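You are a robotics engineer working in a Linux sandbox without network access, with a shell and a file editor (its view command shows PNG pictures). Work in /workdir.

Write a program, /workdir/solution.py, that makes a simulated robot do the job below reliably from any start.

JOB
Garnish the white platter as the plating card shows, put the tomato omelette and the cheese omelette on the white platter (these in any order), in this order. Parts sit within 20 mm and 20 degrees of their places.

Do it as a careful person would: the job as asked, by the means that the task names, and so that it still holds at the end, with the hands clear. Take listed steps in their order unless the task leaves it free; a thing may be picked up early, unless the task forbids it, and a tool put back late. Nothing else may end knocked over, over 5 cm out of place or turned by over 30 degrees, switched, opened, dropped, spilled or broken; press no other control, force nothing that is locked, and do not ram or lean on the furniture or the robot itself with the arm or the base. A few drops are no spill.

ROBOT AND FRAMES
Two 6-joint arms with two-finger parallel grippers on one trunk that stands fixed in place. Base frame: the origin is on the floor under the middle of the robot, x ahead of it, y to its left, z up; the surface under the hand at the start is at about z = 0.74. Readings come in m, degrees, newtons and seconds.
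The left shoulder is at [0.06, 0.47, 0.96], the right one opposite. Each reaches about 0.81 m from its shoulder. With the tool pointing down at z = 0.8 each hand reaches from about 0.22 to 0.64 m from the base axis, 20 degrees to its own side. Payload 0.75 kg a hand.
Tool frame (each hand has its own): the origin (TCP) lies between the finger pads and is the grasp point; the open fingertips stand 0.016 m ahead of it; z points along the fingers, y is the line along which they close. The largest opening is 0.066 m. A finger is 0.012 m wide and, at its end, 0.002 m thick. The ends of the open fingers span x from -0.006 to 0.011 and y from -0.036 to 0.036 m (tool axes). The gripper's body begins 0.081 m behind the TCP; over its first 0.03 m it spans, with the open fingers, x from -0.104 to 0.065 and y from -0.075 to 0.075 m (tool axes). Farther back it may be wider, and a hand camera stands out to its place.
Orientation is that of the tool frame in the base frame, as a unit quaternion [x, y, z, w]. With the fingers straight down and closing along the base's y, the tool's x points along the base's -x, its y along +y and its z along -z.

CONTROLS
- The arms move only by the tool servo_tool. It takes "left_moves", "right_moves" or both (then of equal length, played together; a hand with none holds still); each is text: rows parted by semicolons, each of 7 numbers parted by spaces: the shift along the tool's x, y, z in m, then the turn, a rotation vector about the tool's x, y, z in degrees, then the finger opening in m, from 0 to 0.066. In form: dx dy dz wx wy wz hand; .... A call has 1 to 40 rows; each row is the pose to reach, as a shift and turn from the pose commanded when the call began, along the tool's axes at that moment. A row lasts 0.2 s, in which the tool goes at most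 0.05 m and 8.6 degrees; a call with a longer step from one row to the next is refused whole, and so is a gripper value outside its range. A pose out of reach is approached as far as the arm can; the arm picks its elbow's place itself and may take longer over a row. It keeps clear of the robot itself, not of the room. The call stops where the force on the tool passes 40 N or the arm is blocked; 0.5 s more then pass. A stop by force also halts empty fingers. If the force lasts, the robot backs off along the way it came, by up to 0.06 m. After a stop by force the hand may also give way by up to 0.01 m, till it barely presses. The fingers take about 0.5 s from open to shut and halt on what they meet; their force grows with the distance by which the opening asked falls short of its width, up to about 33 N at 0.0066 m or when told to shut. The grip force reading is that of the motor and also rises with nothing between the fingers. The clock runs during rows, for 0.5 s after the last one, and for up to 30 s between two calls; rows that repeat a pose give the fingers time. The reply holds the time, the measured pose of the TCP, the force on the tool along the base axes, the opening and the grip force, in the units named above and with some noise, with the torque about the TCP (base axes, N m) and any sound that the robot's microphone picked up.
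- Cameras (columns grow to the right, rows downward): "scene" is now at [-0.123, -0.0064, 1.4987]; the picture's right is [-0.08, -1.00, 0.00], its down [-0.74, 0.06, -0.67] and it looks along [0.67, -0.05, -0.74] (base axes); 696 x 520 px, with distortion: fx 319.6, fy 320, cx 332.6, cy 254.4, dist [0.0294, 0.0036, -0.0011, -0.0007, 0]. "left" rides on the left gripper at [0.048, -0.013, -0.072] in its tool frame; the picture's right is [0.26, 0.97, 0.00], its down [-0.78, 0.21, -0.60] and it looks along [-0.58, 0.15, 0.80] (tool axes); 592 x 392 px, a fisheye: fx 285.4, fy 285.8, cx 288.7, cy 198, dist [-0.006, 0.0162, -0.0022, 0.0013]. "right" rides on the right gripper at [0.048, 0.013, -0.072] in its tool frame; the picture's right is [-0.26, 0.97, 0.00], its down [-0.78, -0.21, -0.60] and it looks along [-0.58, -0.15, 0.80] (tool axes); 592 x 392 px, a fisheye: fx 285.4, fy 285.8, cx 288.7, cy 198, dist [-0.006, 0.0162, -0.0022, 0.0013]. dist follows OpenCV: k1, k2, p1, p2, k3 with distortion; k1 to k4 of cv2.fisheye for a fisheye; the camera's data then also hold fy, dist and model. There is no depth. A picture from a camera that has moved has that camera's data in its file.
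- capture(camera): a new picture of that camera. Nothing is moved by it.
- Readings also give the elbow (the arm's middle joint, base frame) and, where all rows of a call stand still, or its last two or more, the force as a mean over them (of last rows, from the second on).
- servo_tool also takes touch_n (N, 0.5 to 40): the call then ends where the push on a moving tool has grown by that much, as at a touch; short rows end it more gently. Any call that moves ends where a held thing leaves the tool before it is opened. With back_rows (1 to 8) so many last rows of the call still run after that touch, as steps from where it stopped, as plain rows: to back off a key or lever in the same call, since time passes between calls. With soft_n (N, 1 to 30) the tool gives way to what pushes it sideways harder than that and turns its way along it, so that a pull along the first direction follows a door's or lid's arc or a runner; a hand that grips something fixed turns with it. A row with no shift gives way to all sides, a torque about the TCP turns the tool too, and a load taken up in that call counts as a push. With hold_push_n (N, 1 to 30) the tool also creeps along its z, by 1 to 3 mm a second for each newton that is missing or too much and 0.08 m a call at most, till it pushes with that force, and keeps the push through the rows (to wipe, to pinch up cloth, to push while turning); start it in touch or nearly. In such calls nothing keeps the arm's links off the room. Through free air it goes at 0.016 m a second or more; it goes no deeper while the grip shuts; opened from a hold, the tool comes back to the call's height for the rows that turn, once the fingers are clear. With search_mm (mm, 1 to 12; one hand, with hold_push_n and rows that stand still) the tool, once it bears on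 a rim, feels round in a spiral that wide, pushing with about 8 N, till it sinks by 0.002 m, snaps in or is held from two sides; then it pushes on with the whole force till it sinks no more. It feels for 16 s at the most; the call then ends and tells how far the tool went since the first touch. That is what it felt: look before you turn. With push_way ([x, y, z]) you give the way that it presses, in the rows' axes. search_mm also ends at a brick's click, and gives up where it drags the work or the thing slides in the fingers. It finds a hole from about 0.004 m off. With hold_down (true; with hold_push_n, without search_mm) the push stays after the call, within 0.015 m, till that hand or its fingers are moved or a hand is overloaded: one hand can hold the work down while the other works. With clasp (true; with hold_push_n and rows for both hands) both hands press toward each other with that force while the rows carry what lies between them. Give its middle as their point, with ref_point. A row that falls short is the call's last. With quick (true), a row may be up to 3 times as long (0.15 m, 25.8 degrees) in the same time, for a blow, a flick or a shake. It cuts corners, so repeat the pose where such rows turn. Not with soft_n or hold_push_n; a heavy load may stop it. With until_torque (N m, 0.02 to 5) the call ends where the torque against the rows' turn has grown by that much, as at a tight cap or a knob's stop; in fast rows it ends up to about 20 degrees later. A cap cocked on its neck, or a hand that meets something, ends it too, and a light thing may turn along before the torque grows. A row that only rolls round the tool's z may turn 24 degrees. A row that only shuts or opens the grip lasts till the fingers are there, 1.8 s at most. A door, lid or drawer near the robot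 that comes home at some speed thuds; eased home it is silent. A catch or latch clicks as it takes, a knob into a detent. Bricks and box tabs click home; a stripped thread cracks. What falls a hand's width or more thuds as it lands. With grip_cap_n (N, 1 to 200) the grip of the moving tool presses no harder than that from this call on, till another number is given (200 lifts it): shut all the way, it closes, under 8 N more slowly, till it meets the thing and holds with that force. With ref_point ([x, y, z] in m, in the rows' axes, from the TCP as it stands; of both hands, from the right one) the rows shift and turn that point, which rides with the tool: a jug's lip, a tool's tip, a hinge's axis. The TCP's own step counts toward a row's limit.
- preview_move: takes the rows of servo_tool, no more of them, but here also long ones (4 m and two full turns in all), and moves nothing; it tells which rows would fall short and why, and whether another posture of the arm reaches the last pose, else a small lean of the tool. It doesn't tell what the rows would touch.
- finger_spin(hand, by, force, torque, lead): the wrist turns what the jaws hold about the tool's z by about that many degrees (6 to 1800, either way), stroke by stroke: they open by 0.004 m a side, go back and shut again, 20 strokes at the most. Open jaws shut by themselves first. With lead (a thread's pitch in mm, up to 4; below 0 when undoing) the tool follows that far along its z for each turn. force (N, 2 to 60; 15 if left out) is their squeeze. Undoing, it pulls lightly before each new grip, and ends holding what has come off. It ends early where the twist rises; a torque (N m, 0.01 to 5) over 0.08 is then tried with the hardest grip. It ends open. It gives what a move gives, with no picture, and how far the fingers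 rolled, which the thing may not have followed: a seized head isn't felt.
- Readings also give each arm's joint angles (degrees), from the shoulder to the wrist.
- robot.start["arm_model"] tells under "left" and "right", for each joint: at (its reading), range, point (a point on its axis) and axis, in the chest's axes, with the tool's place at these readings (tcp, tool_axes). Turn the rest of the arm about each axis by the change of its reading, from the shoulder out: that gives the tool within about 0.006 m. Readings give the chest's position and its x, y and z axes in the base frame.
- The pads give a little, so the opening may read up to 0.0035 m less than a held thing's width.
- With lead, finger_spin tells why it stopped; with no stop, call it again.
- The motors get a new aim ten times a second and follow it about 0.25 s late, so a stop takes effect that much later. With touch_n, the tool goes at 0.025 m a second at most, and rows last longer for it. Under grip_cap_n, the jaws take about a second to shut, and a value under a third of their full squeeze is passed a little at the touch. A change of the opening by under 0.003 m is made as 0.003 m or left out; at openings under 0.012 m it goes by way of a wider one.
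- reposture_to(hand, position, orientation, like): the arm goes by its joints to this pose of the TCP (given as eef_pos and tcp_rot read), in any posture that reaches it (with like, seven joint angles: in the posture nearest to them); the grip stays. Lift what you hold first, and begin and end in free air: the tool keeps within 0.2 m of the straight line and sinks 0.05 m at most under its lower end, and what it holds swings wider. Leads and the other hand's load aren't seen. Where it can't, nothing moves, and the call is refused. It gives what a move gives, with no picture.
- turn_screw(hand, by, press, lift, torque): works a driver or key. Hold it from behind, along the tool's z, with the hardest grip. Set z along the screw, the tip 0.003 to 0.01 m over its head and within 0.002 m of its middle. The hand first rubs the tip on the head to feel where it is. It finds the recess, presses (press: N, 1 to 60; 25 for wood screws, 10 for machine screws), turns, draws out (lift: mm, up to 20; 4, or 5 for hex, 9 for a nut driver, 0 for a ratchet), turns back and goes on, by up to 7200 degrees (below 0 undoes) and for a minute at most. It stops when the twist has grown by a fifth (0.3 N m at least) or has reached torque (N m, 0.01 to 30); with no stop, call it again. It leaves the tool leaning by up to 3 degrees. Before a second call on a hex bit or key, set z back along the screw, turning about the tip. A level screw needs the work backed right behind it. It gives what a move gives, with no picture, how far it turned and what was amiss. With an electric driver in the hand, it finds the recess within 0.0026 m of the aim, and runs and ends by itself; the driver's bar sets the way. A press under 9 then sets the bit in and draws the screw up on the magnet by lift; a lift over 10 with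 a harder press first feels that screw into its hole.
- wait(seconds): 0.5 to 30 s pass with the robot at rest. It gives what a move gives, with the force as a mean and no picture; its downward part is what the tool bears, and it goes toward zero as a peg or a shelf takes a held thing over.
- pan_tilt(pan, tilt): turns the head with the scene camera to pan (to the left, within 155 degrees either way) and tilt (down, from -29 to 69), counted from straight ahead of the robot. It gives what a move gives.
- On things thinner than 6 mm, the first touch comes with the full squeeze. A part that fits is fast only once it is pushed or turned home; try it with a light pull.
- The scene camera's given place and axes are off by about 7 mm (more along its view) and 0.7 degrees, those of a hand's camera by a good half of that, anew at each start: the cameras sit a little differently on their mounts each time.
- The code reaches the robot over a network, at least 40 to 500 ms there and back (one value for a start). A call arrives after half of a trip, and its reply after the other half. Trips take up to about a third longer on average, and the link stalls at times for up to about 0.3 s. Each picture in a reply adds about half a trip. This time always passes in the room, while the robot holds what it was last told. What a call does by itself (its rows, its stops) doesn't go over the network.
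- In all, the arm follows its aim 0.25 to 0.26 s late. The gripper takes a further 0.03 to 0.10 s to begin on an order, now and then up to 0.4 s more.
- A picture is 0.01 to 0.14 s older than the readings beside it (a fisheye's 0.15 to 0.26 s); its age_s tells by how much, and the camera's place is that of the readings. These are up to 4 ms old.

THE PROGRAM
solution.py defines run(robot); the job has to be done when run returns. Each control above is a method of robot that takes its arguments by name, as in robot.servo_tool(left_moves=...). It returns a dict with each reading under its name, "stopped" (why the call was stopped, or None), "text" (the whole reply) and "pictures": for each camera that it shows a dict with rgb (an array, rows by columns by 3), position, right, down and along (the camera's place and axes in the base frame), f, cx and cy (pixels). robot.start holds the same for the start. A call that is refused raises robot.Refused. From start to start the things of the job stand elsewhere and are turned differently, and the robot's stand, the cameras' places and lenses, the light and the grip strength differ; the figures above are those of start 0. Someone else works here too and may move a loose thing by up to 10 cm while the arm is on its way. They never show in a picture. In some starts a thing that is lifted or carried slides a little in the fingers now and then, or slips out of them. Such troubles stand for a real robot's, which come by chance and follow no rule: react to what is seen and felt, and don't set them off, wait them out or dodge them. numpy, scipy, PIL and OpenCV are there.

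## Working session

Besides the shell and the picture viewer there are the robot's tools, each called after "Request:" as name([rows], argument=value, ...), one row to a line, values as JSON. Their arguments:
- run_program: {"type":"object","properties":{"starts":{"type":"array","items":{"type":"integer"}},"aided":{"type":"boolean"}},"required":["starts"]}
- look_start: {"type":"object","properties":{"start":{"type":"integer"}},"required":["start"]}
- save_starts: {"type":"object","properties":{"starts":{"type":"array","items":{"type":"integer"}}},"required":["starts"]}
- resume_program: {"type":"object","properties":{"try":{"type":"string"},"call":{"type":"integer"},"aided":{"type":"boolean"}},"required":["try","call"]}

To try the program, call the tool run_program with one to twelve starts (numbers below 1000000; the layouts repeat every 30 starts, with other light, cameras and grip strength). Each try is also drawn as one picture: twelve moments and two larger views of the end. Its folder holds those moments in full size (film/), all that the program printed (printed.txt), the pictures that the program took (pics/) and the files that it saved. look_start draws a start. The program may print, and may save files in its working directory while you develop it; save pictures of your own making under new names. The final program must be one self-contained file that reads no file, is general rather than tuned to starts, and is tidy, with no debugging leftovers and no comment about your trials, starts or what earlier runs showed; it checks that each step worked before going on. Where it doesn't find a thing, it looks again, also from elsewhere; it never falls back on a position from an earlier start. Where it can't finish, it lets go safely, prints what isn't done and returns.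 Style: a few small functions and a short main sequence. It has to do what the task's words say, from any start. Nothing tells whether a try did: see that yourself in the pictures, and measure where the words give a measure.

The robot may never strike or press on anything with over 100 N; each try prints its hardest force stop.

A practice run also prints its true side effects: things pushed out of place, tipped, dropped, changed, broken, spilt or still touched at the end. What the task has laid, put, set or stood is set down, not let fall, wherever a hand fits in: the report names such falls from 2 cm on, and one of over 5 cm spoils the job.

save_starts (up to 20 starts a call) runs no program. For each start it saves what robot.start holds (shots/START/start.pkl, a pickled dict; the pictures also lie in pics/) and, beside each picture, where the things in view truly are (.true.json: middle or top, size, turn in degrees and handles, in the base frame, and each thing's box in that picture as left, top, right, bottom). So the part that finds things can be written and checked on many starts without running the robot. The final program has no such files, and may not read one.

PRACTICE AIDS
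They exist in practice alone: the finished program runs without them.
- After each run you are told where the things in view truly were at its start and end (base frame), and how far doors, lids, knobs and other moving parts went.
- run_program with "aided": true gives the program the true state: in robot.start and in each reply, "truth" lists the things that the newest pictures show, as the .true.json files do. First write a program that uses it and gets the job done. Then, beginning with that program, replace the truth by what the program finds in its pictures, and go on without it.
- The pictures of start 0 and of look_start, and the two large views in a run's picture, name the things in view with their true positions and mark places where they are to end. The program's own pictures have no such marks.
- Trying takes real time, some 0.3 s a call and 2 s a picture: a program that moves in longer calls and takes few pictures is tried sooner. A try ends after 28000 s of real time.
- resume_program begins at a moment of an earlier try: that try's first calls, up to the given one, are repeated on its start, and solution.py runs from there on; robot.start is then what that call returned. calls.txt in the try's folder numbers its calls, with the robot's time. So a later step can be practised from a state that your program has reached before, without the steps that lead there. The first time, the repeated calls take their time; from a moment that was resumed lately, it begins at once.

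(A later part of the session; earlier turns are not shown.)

```bash
cd /workdir/w; cat src/a_geometry.py src/b_things.py src/c_view.py
```

```text
"""Garnish the white platter as the plating card shows, then put both omelettes in its middle.

Poses are 4x4 matrices in the base frame; lengths are in metres and angles in degrees.
"""
from dataclasses import dataclass
from itertools import product

import cv2
import numpy as np
from scipy.spatial.transform import Rotation

TABLE = 0.74
OPEN = 0.066


class Trouble(Exception):
    """A step that cannot be finished."""


# ---------------------------------------------------------------- geometry

def pose(position=(0, 0, 0), rotation=np.eye(3)):
    position, rotation = np.asarray(position, float), np.asarray(rotation, float)
    result = np.zeros(np.broadcast_shapes(position.shape[:-1], rotation.shape[:-2]) + (4, 4))
    result[..., :3, :3], result[..., :3, 3], result[..., 3, 3] = rotation, position, 1
    return result


def turn(yaw=0, lean=0, roll=0):
    """Turn about z; then lean so that a downward finger points ahead; then roll about x."""
    angles = np.stack(np.broadcast_arrays(yaw, -np.asarray(lean), roll), -1)
    return pose(rotation=Rotation.from_euler("ZYX", angles, degrees=True).as_matrix())


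def angles_of(frame):
    return Rotation.from_matrix(frame[..., :3, :3]).as_euler("ZYX", degrees=True) * [1, -1, 1]


def nudge(values):
    """The pose given by a shift and a rotation vector."""
    return pose(values[:3], cv2.Rodrigues(np.radians(values[3:6]))[0])


def apply(frame, points):
    return np.asarray(points) @ np.swapaxes(frame[..., :3, :3], -1, -2) + frame[..., None, :3, 3]


def lifted(frame, height):
    return pose((0, 0, height)) @ frame


def length(vectors):
    return np.linalg.norm(vectors, axis=-1)


def unit(vectors):
    return vectors / (length(vectors)[..., None] + 1e-12)


def angle_between(first, second):
    return np.degrees(np.arccos(np.clip((unit(first) * unit(second)).sum(-1), -1, 1)))


def wrap(angle, period=360):
    return (angle + period / 2) % period - period / 2


def ring(radius, z, count=24):
    angle = np.linspace(0, 2 * np.pi, count, endpoint=False)
    return np.c_[radius * np.cos(angle), radius * np.sin(angle), np.full(count, z)]


def rounded(size_x, size_y, radius, z):
    arc = ring(radius, z, 32)
    return np.concatenate([arc[np.arange(8 * k, 8 * k + 9) % 32] + [x * (size_x / 2 - radius), y * (size_y / 2 - radius), 0]
                           for k, (x, y) in enumerate([(1, 1), (-1, 1), (-1, -1), (1, -1)])])


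def block(xs, ys, zs):
    return np.array(list(product(xs, ys, zs)), float)


def along(loop, count):
    """Evenly spaced points on a closed polygon."""
    loop = np.vstack([loop, loop[:1]])
    way = np.r_[0, np.cumsum(length(np.diff(loop, axis=0)))]
    steps = (np.arange(count) + 0.5) * way[-1] / count
    return np.stack([np.interp(steps, way, column) for column in loop.T], 1)


def lathe(*profile):
    return np.vstack([ring(radius / 1000, z / 1000) for radius, z in profile])


# ---------------------------------------------------------------- shapes

PLATTER = rounded(0.251, 0.331, 0.045, 0.0165)
BOARD = np.vstack([rounded(0.32, 0.21, 0.012, z) for z in (0.001, 0.012)])
CARD = np.array([[0, 0.21, 0.002], [0, -0.21, 0.002], [0.147, -0.21, 0.262], [0.147, 0.21, 0.262]])
PLATE = np.vstack([rounded(0.124, 0.205, 0.007, z) for z in (0.047, 0.0495)] + [block([0.075], (-0.096, 0.096), [0.047])])
SPATULA = [rounded(0.05, 0.08, 0.01, 0.009), block((-0.003, 0.003), (-0.12, -0.04), [0.01]),
           rounded(0.02, 0.095, 0.008, 0.013) - [0, 0.163, 0]]

# Cross sections of a finger, with y counted outward from the fingertip's inner face.
FINGER = np.vstack([block((-0.0012, 0.0088), (0, 0.0011), [0.016]), block((-0.0187, 0.0192), (0.0046, 0.0228), [-0.035]),
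                    block((-0.026, 0.026), (0.006, 0.036), [-0.050]), block((-0.026, 0.026), (0.006, 0.036), [-0.075])])
DOWN = pose(rotation=np.diag([-1, 1, -1]))


@dataclass(eq=False)
class Kind:
    """A kind of part: convex, centred on its origin, and gripped along its y axis."""
    name: str
    shape: np.ndarray
    colour: tuple  # log brightness, redness and yellowness, less those of the table
    faces: tuple = ()  # rims of its flat top and bottom
    round: bool = True
    yaws: tuple = tuple(range(0, 360, 15))  # how it may lie, counted from the card's picture
    slack: float = 0.0004  # how uneven its outline is
    contrast: np.ndarray = None  # what tells a ragged outline from the edges within it

    def outline(self, eye):
        """The silhouette, then those stretches of the faces' rims that are seen within it."""
        outer = along(silhouette(self.shape, eye), 48)
        rims = [along(silhouette(face, eye), 48) for face in self.faces if (eye[2] - face[0, 2]) * np.sign(face[0, 2]) > 0.02]
        rims = [rim[length(unit(rim - eye)[:, None] - unit(outer - eye)).min(1) * length(eye) > 0.0027] for rim in rims]
        return [outer] + [rim for rim in rims if len(rim) > 3]


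TRIANGLE = np.array([[35, 15.5, 0], [33, 19.5, 0], [-33, 19.5, 0], [-35, 15.5, 0], [-3, -19, 0], [3, -19, 0]]) / 1000
SLICES = (TRIANGLE + [0, 0, 0.007], TRIANGLE - [0, 0, 0.007])
BUN = lathe((8, 13), (17, 8), (26, 2), (20, -7), (10, -13))

TOMATO = Kind("tomato slice", lathe((21, 6.5), (21.6, 2), (21.5, -3), (18, -6.5)), (-0.25, 0.56, -0.04), (lathe((21, 6.5)),))
TOAST = Kind("toast triangle", np.vstack(SLICES), (-0.05, 0.07, 0.13), SLICES, round=False, yaws=(-10, -5, 0, 5, 10))
POT = Kind("relish pot", lathe((25, 13), (23, -13.5)), (-0.35, 0.5, 0), (lathe((25, 13)), lathe((21.8, 13))))
MUSHROOM = Kind("mushroom", lathe((4, 9.5), (9, 8), (14, 5), (16.3, 1), (16.8, -3), (16.5, -6.5), (14, -9.5)),
                (-0.3, 0.1, -0.01), (lathe((14, -9.5)),), slack=0.0007)
PARSLEY = Kind("parsley tuft", lathe((7, 11), (12.5, 6), (15.5, 0), (12.5, -6), (7, -11)), (-1, -0.57, 0.6),
               slack=0.002, contrast=np.array([-0.3, -0.3, 0.3]))
OMELETTE = Kind("omelette", BUN * ([2, 0.94, 1] - [0, 0.15, 0] * (BUN[:, :1] / 0.026) ** 2), (-0.1, 0.15, 0.12),
                round=False, yaws=(-30, -15, 0, 15, 150, 165, 180, 195), slack=0.0027, contrast=np.array([0.12, 0.6, 0.8]))

# The plating card, step by step: x ahead, y to the left and yaw, from the platter's middle.
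GARNISH = ([(TOMATO, x, 0.113, 0) for x in (0.075, 0.025, -0.025, -0.075)]
           + [(TOAST, 0.0805, y, -90) for y in (0.04, -0.04)]
           + [(POT, 0.0705, -0.112, 0)]
           + [(MUSHROOM, x, -0.117, 0) for x in (0.0155, -0.0315, -0.0785)]
           + [(PARSLEY, -0.0855, 0, 0)])
PLATING = GARNISH + [(OMELETTE, -0.008, -0.032, -40), (OMELETTE, -0.002, 0.046, -40)]


@dataclass(eq=False)
class Part:
    kind: Kind
    frame: np.ndarray
    score: float = 0.0

    @property
    def centre(self):
        return self.frame[:3, 3]

# ---------------------------------------------------------------- pictures

def camera_pose(picture):
    axes = np.column_stack([picture["right"], picture["down"], picture["along"]])
    return pose(picture["position"], Rotation.from_matrix(axes).as_matrix())


def sample(image, pixels, outside=0):
    """The image's values at an array of pixel positions."""
    flat = np.asarray(pixels, np.float32).reshape(-1, 2)
    padded = np.resize(flat, (len(flat) // 1000 + 1, 1000, 2))
    values = cv2.remap(image, padded, None, cv2.INTER_LINEAR, borderValue=(outside,) * 4)
    return values.reshape(-1, *image.shape[2:])[:len(flat)].reshape(pixels.shape[:-1] + image.shape[2:])


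class View:
    """A picture as log brightness, redness and yellowness, with the pose of its camera."""

    def __init__(self, picture, hand=None):
        self.lens, self.hand, self.given = picture, hand, camera_pose(picture)
        self.frame, self.opening = self.given, hand and hand.opening
        red, green, blue = cv2.split(np.log(cv2.GaussianBlur(picture["rgb"].astype(np.float32), (0, 0), 0.8) + 10))
        self.colour = cv2.merge([(red + green + blue) / 3, red - green, green - blue])
        self.clear = np.ones(red.shape, np.float32)
        if hand:
            self.follow_hand()

    def follow_hand(self):
        """Place the camera by what is known of its arm, and mask the fingers."""
        self.frame = self.hand.true_camera(self.given)
        self.clear[:] = 0
        cv2.circle(self.clear, (int(self.lens["cx"]), int(self.lens["cy"])), 285, 1, -1)
        for side in (-1, 1):
            finger = (FINGER + [0, self.opening / 2, 0]) * [1, side, 1]
            edges = np.linspace(finger[:, None], finger[None], 6).reshape(-1, 3)
            pixels = self.pixels(apply(np.linalg.inv(self.hand.mount @ nudge(self.hand.errors[:6])), edges))
            cv2.fillConvexPoly(self.clear, cv2.convexHull(pixels.astype(np.int32)), 0)
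        self.clear = cv2.erode(self.clear, np.ones((7, 7)))

    def pixels(self, points):
        """Project points given in the camera's frame."""
        lens, k = self.lens, self.lens["dist"]
        x, y, z = np.moveaxis(points, -1, 0)
        if lens["model"] == "fisheye":
            radius = np.hypot(x, y) + 1e-12
            angle = np.minimum(np.arctan2(radius, z), 1.4)
            scale = angle * np.polyval([*k[::-1], 1], angle ** 2) / radius
            x, y = x * scale, y * scale
        else:
            x, y = x / np.maximum(z, 1e-3), y / np.maximum(z, 1e-3)
            square = x * x + y * y
            scale = np.polyval([k[4], k[1], k[0], 1], square) + 2 * k[2] * y + 2 * k[3] * x
            x, y = x * scale + k[3] * square, y * scale + k[2] * square
        return np.stack([x * lens["f"] + lens["cx"], y * lens["fy"] + lens["cy"]], -1)

    def project(self, points):
        return self.pixels(apply(np.linalg.inv(self.frame), points))

    def magnification(self, point):
        return self.lens["f"] / length(self.frame[:3, 3] - point)

    def outline(self, kind, frame):
        seen = np.linalg.inv(self.frame) @ frame
        return [self.pixels(apply(seen, loop)) for loop in kind.outline(np.linalg.inv(seen)[:3, 3])]

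    def look_up(self, pixels):
        """The colours at these pixels, and whether each is in clear view."""
        return sample(self.colour, pixels), sample(self.clear, pixels) > 0.99


def silhouette(shape, eye):
    """The corners of a convex shape's outline, clockwise as seen from the eye."""
    rays = shape - eye
    ahead = unit(unit(rays).mean(0))
    across = unit(np.cross(ahead, [0.6, 0.8, 0]))
    flat = rays @ np.c_[across, np.cross(ahead, across)] / np.maximum(rays @ ahead, 1e-3)[:, None]
    return shape[cv2.convexHull(flat.astype(np.float32), returnPoints=False)[:, 0]]


def outward(pixels):
    tangent = unit(np.roll(pixels, -1, -2) - np.roll(pixels, 1, -2))
    return np.stack([tangent[..., 1], -tangent[..., 0]], -1)


def find_edges(view, pixels, normals, reach, contrast=None):
    """A near and clear edge across each outline point, and how far it can be trusted.

    With a contrast (colour weights), only an outward drop of that colour counts."""
    steps = np.arange(-reach - 1.5, reach + 1.6, 0.5)
    colours, clear = view.look_up(pixels[:, None] + steps[:, None] * normals[:, None])
    drop = colours[:, :-4] - colours[:, 4:]
    strength = (length(drop * [1, 2, 2]) if contrast is None else drop @ contrast).clip(0) * (clear[:, :-4] & clear[:, 4:])
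    before, peak, after, steps = strength[:, :-2], strength[:, 1:-1], strength[:, 2:], steps[3:-3]
    peak = peak * (before > 0) * (after > 0) * (peak >= np.maximum(before, after))
    best = np.arange(len(peak)), (peak / (peak + 0.2) * (1 - 0.5 * (steps / reach) ** 2)).argmax(1)
    fine = np.clip((after - before) / (2 * (2 * peak - before - after) + 1e-6), -1, 1)[best]
    return pixels + (steps[best[1]] + fine / 2)[:, None] * normals, np.clip(peak[best] / 0.1 - 0.3, 0, 1)


def align(sights, values, spread, reaches, mean=None):
    """Adjust values until outlines lie on the edges in the pictures.

    sights(values) lists (view, pose of a thing in that camera's frame, outline, contrast), where
    outline(eye) gives closed loops of points; spread tells how far values may stray from their mean."""
    mean = values if mean is None else mean
    for reach in reaches:
        matches = []
        for view, frame, outline, contrast in sights(values):
            loops = outline(np.linalg.inv(frame)[:3, 3])
            points, normals = np.vstack(loops), np.vstack([outward(view.pixels(apply(frame, loop))) for loop in loops])
            matches.append((points, normals, *find_edges(view, view.pixels(apply(frame, points)), normals, reach, contrast)))

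        def misfit(trial):
            return np.concatenate([((view.pixels(apply(frame, points)) - edges) * normals).sum(1)
                                   for (view, frame, *_), (points, normals, edges, _) in zip(sights(trial), matches)])

        now, trust = misfit(values), np.concatenate([match[3] for match in matches])
        slopes = np.stack([(misfit(values + 1e-3 * step) - now) / 1e-3 for step in np.diag(spread)], 1)
        step = np.zeros(len(values))
        for width in np.geomspace(reach, reach / 5, 6):
            weighted = slopes.T * trust / (1 + ((now + slopes @ step) / width) ** 2) ** 2 / (reach / 2) ** 2
            step = -np.linalg.solve(weighted @ slopes + np.eye(len(values)), weighted @ now + (values - mean) / spread)
        values = values + step * spread
    return values
```

```bash
cd /workdir/w; cat src/d_hand.py src/e_calibrate.py src/f_world.py
```

```text
# ---------------------------------------------------------------- arms

SQUEEZE = 3  # newtons: too little to dent soft food
UPPER_ARM, FOREARM, WRIST = 0.3059, 0.3, 0.2
# Expected errors: camera mount (shift, turn), six joint zeros, sag of shoulder and elbow (degrees per metre).
ARM_SPREAD = np.array([0.003] * 3 + [0.4] * 3 + [1, 1.5, 1.5, 3, 3, 3] + [2, 2])


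class Hand:
    """One arm. Its poses are true ones: it corrects its motors' readings by its own errors."""

    def __init__(self, robot, side):
        self.robot, self.side = robot, side
        self.shoulder = np.add(robot.start["chest position"], robot.start["arm_model"][side]["point"][1])
        self.facing = 25 if side == "right" else -35
        self.errors = np.zeros(len(ARM_SPREAD))
        self.read(robot.start)
        self.aim, self.grip = self.reading, OPEN
        self.mount = np.linalg.inv(self.reading) @ camera_pose(robot.start["pictures"][side])

    def read(self, reply):
        self.reading = pose(reply[self.side + "_eef_pos"], Rotation.from_quat(reply[self.side + "_tcp_rot"]).as_matrix())
        self.opening, self.bearing = reply[self.side + "_opening"], reply[self.side + "_contact_force"][2]

    def posture(self, tool):
        """Wrist, elbow and the upper arm's rise for tool poses."""
        wrist = tool[..., :3, 3] - WRIST * tool[..., :3, 2]
        span = wrist - self.shoulder
        cosine = (UPPER_ARM ** 2 + length(span) ** 2 - FOREARM ** 2) / (2 * UPPER_ARM * length(span))
        rise = (np.arcsin(unit(span)[..., 2]) + np.arccos(np.clip(cosine, -1, 1)))[..., None]
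        elbow = self.shoulder + UPPER_ARM * (unit(span * [1, 1, 0]) * np.cos(rise) + np.sin(rise) * [0, 0, 1])
        return wrist, elbow, np.degrees(rise[..., 0])

    def reaches(self, tool):
        """Whether tool poses leave each joint some room, with the wrist bent well away from straight."""
        wrist, elbow, rise = self.posture(tool)
        span, forearm = length(wrist - self.shoulder), unit(wrist - elbow)
        hinge = unit(np.cross(forearm, tool[..., :3, 2]))
        bend, roll = angle_between(forearm, tool[..., :3, 2]), angle_between(hinge, np.cross([0, 0, 1], wrist - self.shoulder))
        twist = wrap(angles_of(tool @ DOWN)[..., 0] - self.facing)
        spin = wrap(np.degrees(np.arctan2((hinge * tool[..., :3, 0]).sum(-1), (hinge * tool[..., :3, 1]).sum(-1))) + twist) - twist
        rise = rise + self.errors[7] + self.errors[12] * (span - 0.33)
        return (0.18 < span) & (span < 0.6) & (rise > 9.5) & (20 < bend) & (bend < 118) & (roll < 70) & (abs(spin) < 155) & (abs(twist) < 135)

    def true_tool(self, reading, errors=None):
        errors = self.errors if errors is None else errors
        wrist, elbow, _ = self.posture(reading)
        hinge = unit(np.cross([0, 0, 1], wrist - self.shoulder))
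        forearm, tool = unit(wrist - elbow), reading[:3, 2]
        points = [self.shoulder, self.shoulder, elbow, wrist, wrist, wrist]
        axes = [np.array([0, 0, 1]), hinge, hinge, forearm, unit(np.cross(forearm, tool)), tool]
        levers = (wrist + 0.08 * tool - np.array([self.shoulder, elbow])) @ np.cross(hinge, [0, 0, 1])
        angles = errors[6:12] + np.r_[0, errors[12:14] * (levers - [0.4, 0.25]), 0, 0, 0]
        for point, axis, angle in reversed(list(zip(points, axes, angles))):
            reading = nudge(np.r_[point, axis * angle]) @ pose(-point) @ reading
        return reading

    def true_camera(self, given, errors=None):
        errors = self.errors if errors is None else errors
        return self.true_tool(given @ np.linalg.inv(self.mount), errors) @ self.mount @ nudge(errors[:6])

    def reading_for(self, tool):
        reading = tool
        for _ in range(4):
            reading = reading @ np.linalg.inv(self.true_tool(reading)) @ tool
        return reading

    @property
    def tool(self):
        return self.true_tool(self.reading)

    def path(self, start, end, pace):
        """Poses from start to end, eased in and out; the wrist goes straight, so it stays within reach."""
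        ends = np.array([start, end])
        angles = angles_of(ends @ DOWN)
        angles[:, 0] = wrap(angles[:, 0] - self.facing) + self.facing
        places = np.c_[self.posture(ends)[0][:, :2], ends[:, 2, 3]]
        need = max(length(places[1] - places[0]) / pace, length(angles[1] - angles[0]) / 7.5)
        for count in range(int(need) + 2, 100):
            speeds = np.minimum(np.minimum(np.arange(1, count + 1), np.arange(count, 0, -1)), 2)
            share = np.r_[0, np.cumsum(speeds)][:, None] / speeds.sum()
            poses = turn(*(angles[0] + share * (angles[1] - angles[0])).T) @ DOWN
            poses[:, :3, 3] = places[0] + share * (places[1] - places[0]) + WRIST * poses[:, :3, 2] * [1, 1, 0]
            if length(np.diff(poses[:, :3, 3], axis=0)).max() < pace and np.diff(share, axis=0).max() * need <= 1:
                return list(poses[1:])

    def play(self, poses, **options):
        """Send motor poses as rows. Returns False if the arm was stopped."""
        for first in range(0, len(poses), 40):
            steps = np.linalg.inv(self.aim) @ np.array(poses[first:first + 40])
            rows = np.c_[steps[:, :3, 3], Rotation.from_matrix(steps[:, :3, :3]).as_rotvec(degrees=True)]
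            text = "; ".join(" ".join(f"{value:.5f}" for value in [*row, self.grip]) for row in rows)
            reply = self.robot.servo_tool(**{self.side + "_moves": text}, **options)
            self.read(reply)
            self.aim = self.aim @ steps[-1]
            if reply["stopped"] or length(self.aim[:3, 3] - self.reading[:3, 3]) > 0.035:
                self.aim = self.reading
                return False
        return True

    def move(self, *targets, pace=0.04):
        poses = [self.aim]
        for target in targets:
            poses += self.path(poses[-1], self.reading_for(target), pace)
        return self.play(poses[1:] + poses[-1:])

    def settle(self, target):
        """Go to a nearby pose and shift the aim until the soft joints have got there, but lean on nothing."""
        wanted = self.reading_for(target)
        for gain in (1, 0.8, 0.6, 0.6):
            miss = wanted[:3, 3] - self.reading[:3, 3]
            if length(miss) < 0.0012:
                break
            lead = np.clip(self.aim[:3, 3] + gain * miss - wanted[:3, 3], -0.008, (0.008, 0.008, 0.016))
            aim = pose(lead) @ wanted
            if not self.play(self.path(self.aim, aim, 0.01) + [aim]):
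                return False
            if self.bearing > 5.5:
                return self.play([lifted(self.aim, self.reading[2, 3] - self.aim[2, 3] - 0.001)] * 2)
        return True

        self.grip = opening
        self.play([self.aim] * 2, grip_cap_n=SQUEEZE)

    def look(self):
        return View(self.robot.capture(camera=self.side)["pictures"][self.side], self)


# ---------------------------------------------------------------- the table's large things

WHITE, GREEN, GREY, RED = np.array([[1, -0.33, -0.67], [0, -1, 0.3], [-0.4, -0.7, 0], [0, 1, 0]])
LANDMARKS = {"platter": (PLATTER, WHITE), "board": (BOARD, GREEN), "card": (CARD, WHITE), "iron": (PLATE, GREY)}
CORNER, EXTENT = np.array([0.15, -0.70]), np.array([0.80, 1.25])


def table_grid(cell, z):
    """Points on a level plane over the work area; rows run along x."""
    rows, columns = np.indices(np.round(EXTENT / cell).astype(int))
    return np.dstack([CORNER[0] + rows * cell, CORNER[1] + columns * cell, np.full(rows.shape, z)])


def paint(image, points, cell, value, corner=CORNER):
    """Fill the convex hull of points, seen from above."""
    pixels = np.round((points[:, 1::-1] - corner[::-1]) / cell * 16).astype(np.int32)
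    return cv2.fillConvexPoly(image, cv2.convexHull(pixels), value, shift=4)


def on_table(x, y, yaw):
    return pose((x, y, TABLE)) @ turn(yaw)


def find_pattern(view, patches, yaws, low=(0.25, -0.55), cell=0.004):
    """Where flat outlines each have the most of their colour inside and the least around: x, y and yaw."""
    scores = []
    for outline, contrast in patches:
        grid = table_grid(cell, TABLE + outline[:, 2].max())
        image = view.look_up(view.project(grid))[0] @ contrast
        image = np.maximum(image, np.median(image))
        insides = [paint(np.zeros((129, 129)), apply(turn(yaw), outline), cell, 1, np.full(2, -64 * cell)) for yaw in yaws]
        arounds = [cv2.dilate(inside, np.ones((7, 7))) - inside for inside in insides]
        scores.append([cv2.filter2D(image, -1, a / a.sum() - b / b.sum()) for a, b in zip(insides, arounds)])
    score = np.maximum(scores, 0).prod(0) ** (1 / len(patches)) * ((grid[..., :2] > low) & (grid[..., :2] < np.add(low, (0.5, 0.9)).clip(max=(0.9, 0.36)))).all(-1)
    if score.max() < 0.08:
        raise Trouble("the platter, the board, the card or the iron is not to be seen")
    turned, row, column = np.unravel_index(score.argmax(), score.shape)
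    return [*grid[row, column, :2], yaws[turned]]


def find_landmarks(view):
    platter = find_pattern(view, [(PLATTER, WHITE)], range(-45, 46, 3))
    board = find_pattern(view, [(BOARD, GREEN)], range(-90, 90, 3))
    card = find_pattern(view, [(block((0, 0.05), (-0.213, 0.213), [0.002]), WHITE)], range(-20, 21, 2), (platter[0] + 0.125, -0.55))
    iron = find_pattern(view, [(PLATE, GREY), (block((-0.15, -0.07), (-0.09, 0.09), [0.05]), RED)], range(-20, 21, 4), (0.25, 0))
    return np.array([platter, board, card, iron])


def landmark_sights(view, camera, places):
    inverse = np.linalg.inv(camera)
    return [(view, inverse @ on_table(*place), lambda eye, shape=shape: [along(silhouette(shape, eye), 120)], contrast)
            for place, (shape, contrast) in zip(places, LANDMARKS.values())]


# ---------------------------------------------------------------- obstacles and free paths

CELL = 0.002
MARGINS = (0, 0.002, 0.006, 0.012)


def hand_points(opening):
    """Points on the lower side of the fingers, and of the rail, the cameras and the wrist."""
    share = np.array([0, 0.08, 0.16, 0.28, 0.45, 0.7, 1])[:, None, None]
    finger = (FINGER[:4] + share * (FINGER[4:8] - FINGER[:4])).reshape(-1, 3)
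    finger = np.vstack([finger, (finger[0::4] + finger[3::4]) / 2, FINGER[8:]]) + [0, opening / 2, 0]
    body = [block((-0.035, 0, 0.03), np.linspace(-0.076, 0.076, 9), (-0.078, -0.105)),
            block((0.045, 0.066), (-0.025, 0, 0.025), (-0.069, -0.09)),
            block((-0.11, -0.085, -0.06), (-0.026, 0, 0.026), (-0.09, -0.135)),
            block((-0.04, 0.04), (-0.04, 0.04), (-0.15, -0.23))]
    return np.vstack([finger, finger * [1, -1, 1]]), np.vstack(body)


class Relief:
    """Heights over the table, widened by each of the margins."""

    def __init__(self, world, without=None, bare=False):
        grid = table_grid(CELL, TABLE)
        heights = np.full(grid.shape[:2], TABLE, np.float32)
        heights[grid[..., 0] < 0.19] = 0.85
        heights[grid[..., 1] > 0.5] = 1.0
        heights[grid[..., 1] < -0.66] = 1.3
        for frame, points in [(world.board, BOARD)] + ([] if bare else world.solids(without)):
            points = apply(frame, points)
            heights = np.maximum(heights, paint(np.zeros_like(heights), points, CELL, points[:, 2].max()))
        for frame, profile in world.slopes():
            heights = np.maximum(heights, TABLE + profile(*np.moveaxis(apply(np.linalg.inv(frame), grid), -1, 0)[:2]))
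        disks = [cv2.getStructuringElement(cv2.MORPH_ELLIPSE, (2 * round(margin / CELL) + 1,) * 2) for margin in MARGINS]
        self.grid, self.heights = grid, heights.astype(np.float32)
        self.maps = np.dstack([cv2.dilate(heights, disk) for disk in disks])

    def overlap(self, points):
        """For each margin, how far a set of points must rise to be clear."""
        cells = np.clip(np.round((points[..., :2] - CORNER) / CELL).astype(int), 0, np.array(self.maps.shape[:2]) - 1)
        return (self.maps[cells[..., 0], cells[..., 1]] - points[..., 2:]).max(-2)


def platter_profile(x, y):
    beyond = np.stack([abs(x) - 0.08, abs(y) - 0.12], -1)
    edge = length(np.maximum(beyond, 0)) - 0.0455
    return np.where(edge < 0, np.interp(edge, [-0.02, -0.004], [0.006, 0.017]), 0)


def card_profile(x, y):
    return np.where((abs(y) < 0.211) & (x > -0.002), np.interp(x, [0, 0.15, 0.45], [0.004, 0.265, 0.3]), 0)


def iron_profile(x, y):
    """The hot plate with its two wells and its handle, and the open lid behind it."""
    lengthwise, crosswise = 0.86 * x + 0.51 * (abs(y) - 0.0515), 0.86 * (abs(y) - 0.0515) - 0.51 * x
    inside = 0.077 - np.hypot(lengthwise, abs(crosswise) + 0.043)
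    height = np.interp(x, [0.06, 0.062, 0.076, 0.135], [0.05, 0.06, 0.06, 0.29]) - np.clip(1.2 * inside, 0, 0.016)
    return np.where((abs(y) < 0.107) & (x > -0.155) & (x < 0.18), height, 0)


class World:
    """What is known of the table."""

    def __init__(self, robot=None):
        self.robot, self.hands = robot, robot and [Hand(robot, "left"), Hand(robot, "right")]
        self.places, self.scene_errors = np.zeros((4, 3)), np.zeros(6)
        self.spatula, self.parts, self.surveys = None, [], 0

    platter = property(lambda self: on_table(*self.places[0]))
    board = property(lambda self: on_table(*self.places[1]))
    card = property(lambda self: on_table(*self.places[2]))
    iron = property(lambda self: on_table(*self.places[3]))

    def solids(self, without=None):
        spatula = [] if self.spatula is None else [(self.spatula, piece) for piece in SPATULA]
        return spatula + [(part.frame, part.kind.shape) for part in self.parts if part is not without]

    def slopes(self):
        return [(self.platter, platter_profile), (self.card, card_profile), (self.iron, iron_profile)]


def park(hand):
    rest = pose((0.29, hand.shoulder[1] * 0.93, 1.0)) @ DOWN
    if length(hand.tool[:3, 3] - rest[:3, 3]) > 0.04:
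        hand.move(lifted(hand.tool, max(0.89 - hand.tool[2, 3], 0)), rest)


def make_way(world, hand):
    for other in world.hands:
        if other is not hand:
            park(other)


def travel(hand, relief, target, load=None, gap=0.025):
    """Go to a pose: up as far as the way needs, across, and down."""
    points = np.vstack([*hand_points(max(hand.grip, hand.opening)), *([] if load is None else [load])])
    start = hand.true_tool(hand.aim)
    middle = hand.path(start, target, 0.05)
    middle = middle[len(middle) // 2]
    routes = []
    for back in (0, 0.08, 0.16):
        stops = [start, *([pose((-back, 0, 0)) @ middle] if back else []), target]
        way = np.array([start] + [step for a, b in zip(stops, stops[1:]) for step in hand.path(a, b, 0.02)])
        level = (way[:, 2, 3] + relief.overlap(apply(way, points))[:, -1]).max() + gap
        stops = [lifted(stop, max(level - stop[2, 3], 0)) for stop in stops]
        routes.append((level + back / 8 + (not hand.reaches(np.array(stops[1:])).all()), back, stops))
    stops = min(routes)[2]
    stops = stops[int(stops[0][2, 3] - start[2, 3] < 0.002):] + [target] * int(stops[-1][2, 3] - target[2, 3] > 0.001)
    return hand.move(*stops, pace=0.045 if load is None else 0.03)


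def viewpoint(hand, relief, point, distance, yaw, lean):
    """The free pose nearest to the wanted yaw and lean that has the point in clear view; None if there is none."""
    options = block(np.arange(-120, 121, 10), np.arange(-20, 51, 5), (0, 0.04, 0.1))
    ahead = distance + options[:, 2]
    sight = np.c_[-0.25 * (ahead - 0.06), 0 * ahead, ahead]
    poses = pose(point) @ turn(yaw + options[:, 0], options[:, 1]) @ DOWN @ pose(-sight)
    free = relief.overlap(apply(poses, np.vstack(hand_points(OPEN))))[:, -1] < -0.015
    cost = abs(options[:, 0]) / 2 + abs(options[:, 1] - lean) + 800 * options[:, 2] + np.where(free & hand.reaches(poses), 0, np.inf)
    return poses[cost.argmin()] if np.isfinite(cost.min()) else None


def look_at(hand, world, point, distance, yaw, lean):
    relief, hand.grip = Relief(world), OPEN
    make_way(world, hand)
    target = viewpoint(hand, relief, point, distance, yaw, lean)
    if target is not None:
        travel(hand, relief, target)
    return hand.look()


def finger_sights(view, camera):
    """The edges of the open fingers, which show how a camera sits on its hand."""
    corners = FINGER[[4, 0, 2]].tolist() + [FINGER[3] + 0.7 * (FINGER[7] - FINGER[3])]
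    edge = np.vstack([np.linspace(a, b, count + 2)[1:-1] for a, b, count in zip(corners, corners[1:], (40, 12, 30))])
    edge = edge + [0, OPEN / 2, 0]
    return [(view, np.linalg.inv(camera), lambda eye: [edge, (edge * [1, -1, 1])[::-1]], np.array([-0.3, 0, 0]))]


def calibrate(world, hands, overview, views, reaches):
    """Fit the arms' errors, the scene camera and the landmarks to the outlines in all views."""
    spread = np.r_[[0.006] * 3, [0.6] * 3, [0.03, 0.03, 5] * 4, ARM_SPREAD, ARM_SPREAD]
    mean = np.r_[np.zeros(6), world.places.ravel(), 0 * ARM_SPREAD, 0 * ARM_SPREAD]

    def sights(values):
        errors = dict(zip(hands, values[18:].reshape(2, -1)))
        cameras = [overview.given @ nudge(values[:6])] + [view.hand.true_camera(view.given, errors[view.hand]) for view in views]
        found = [landmark_sights(view, camera, values[6:18].reshape(4, 3)) for view, camera in zip([overview, *views], cameras)]
        return sum(found + [finger_sights(hand.fingers, hand.mount @ nudge(errors[hand][:6])) for hand in hands], [])

    values = align(sights, np.r_[world.scene_errors, world.places.ravel(), hands[0].errors, hands[1].errors], spread, reaches, mean)
    world.scene_errors, world.places = values[:6], values[6:18].reshape(4, 3)
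    hands[0].errors, hands[1].errors = values[18:].reshape(2, -1)
    overview.frame = overview.given @ nudge(world.scene_errors)
    for view in views:
        view.follow_hand()
```

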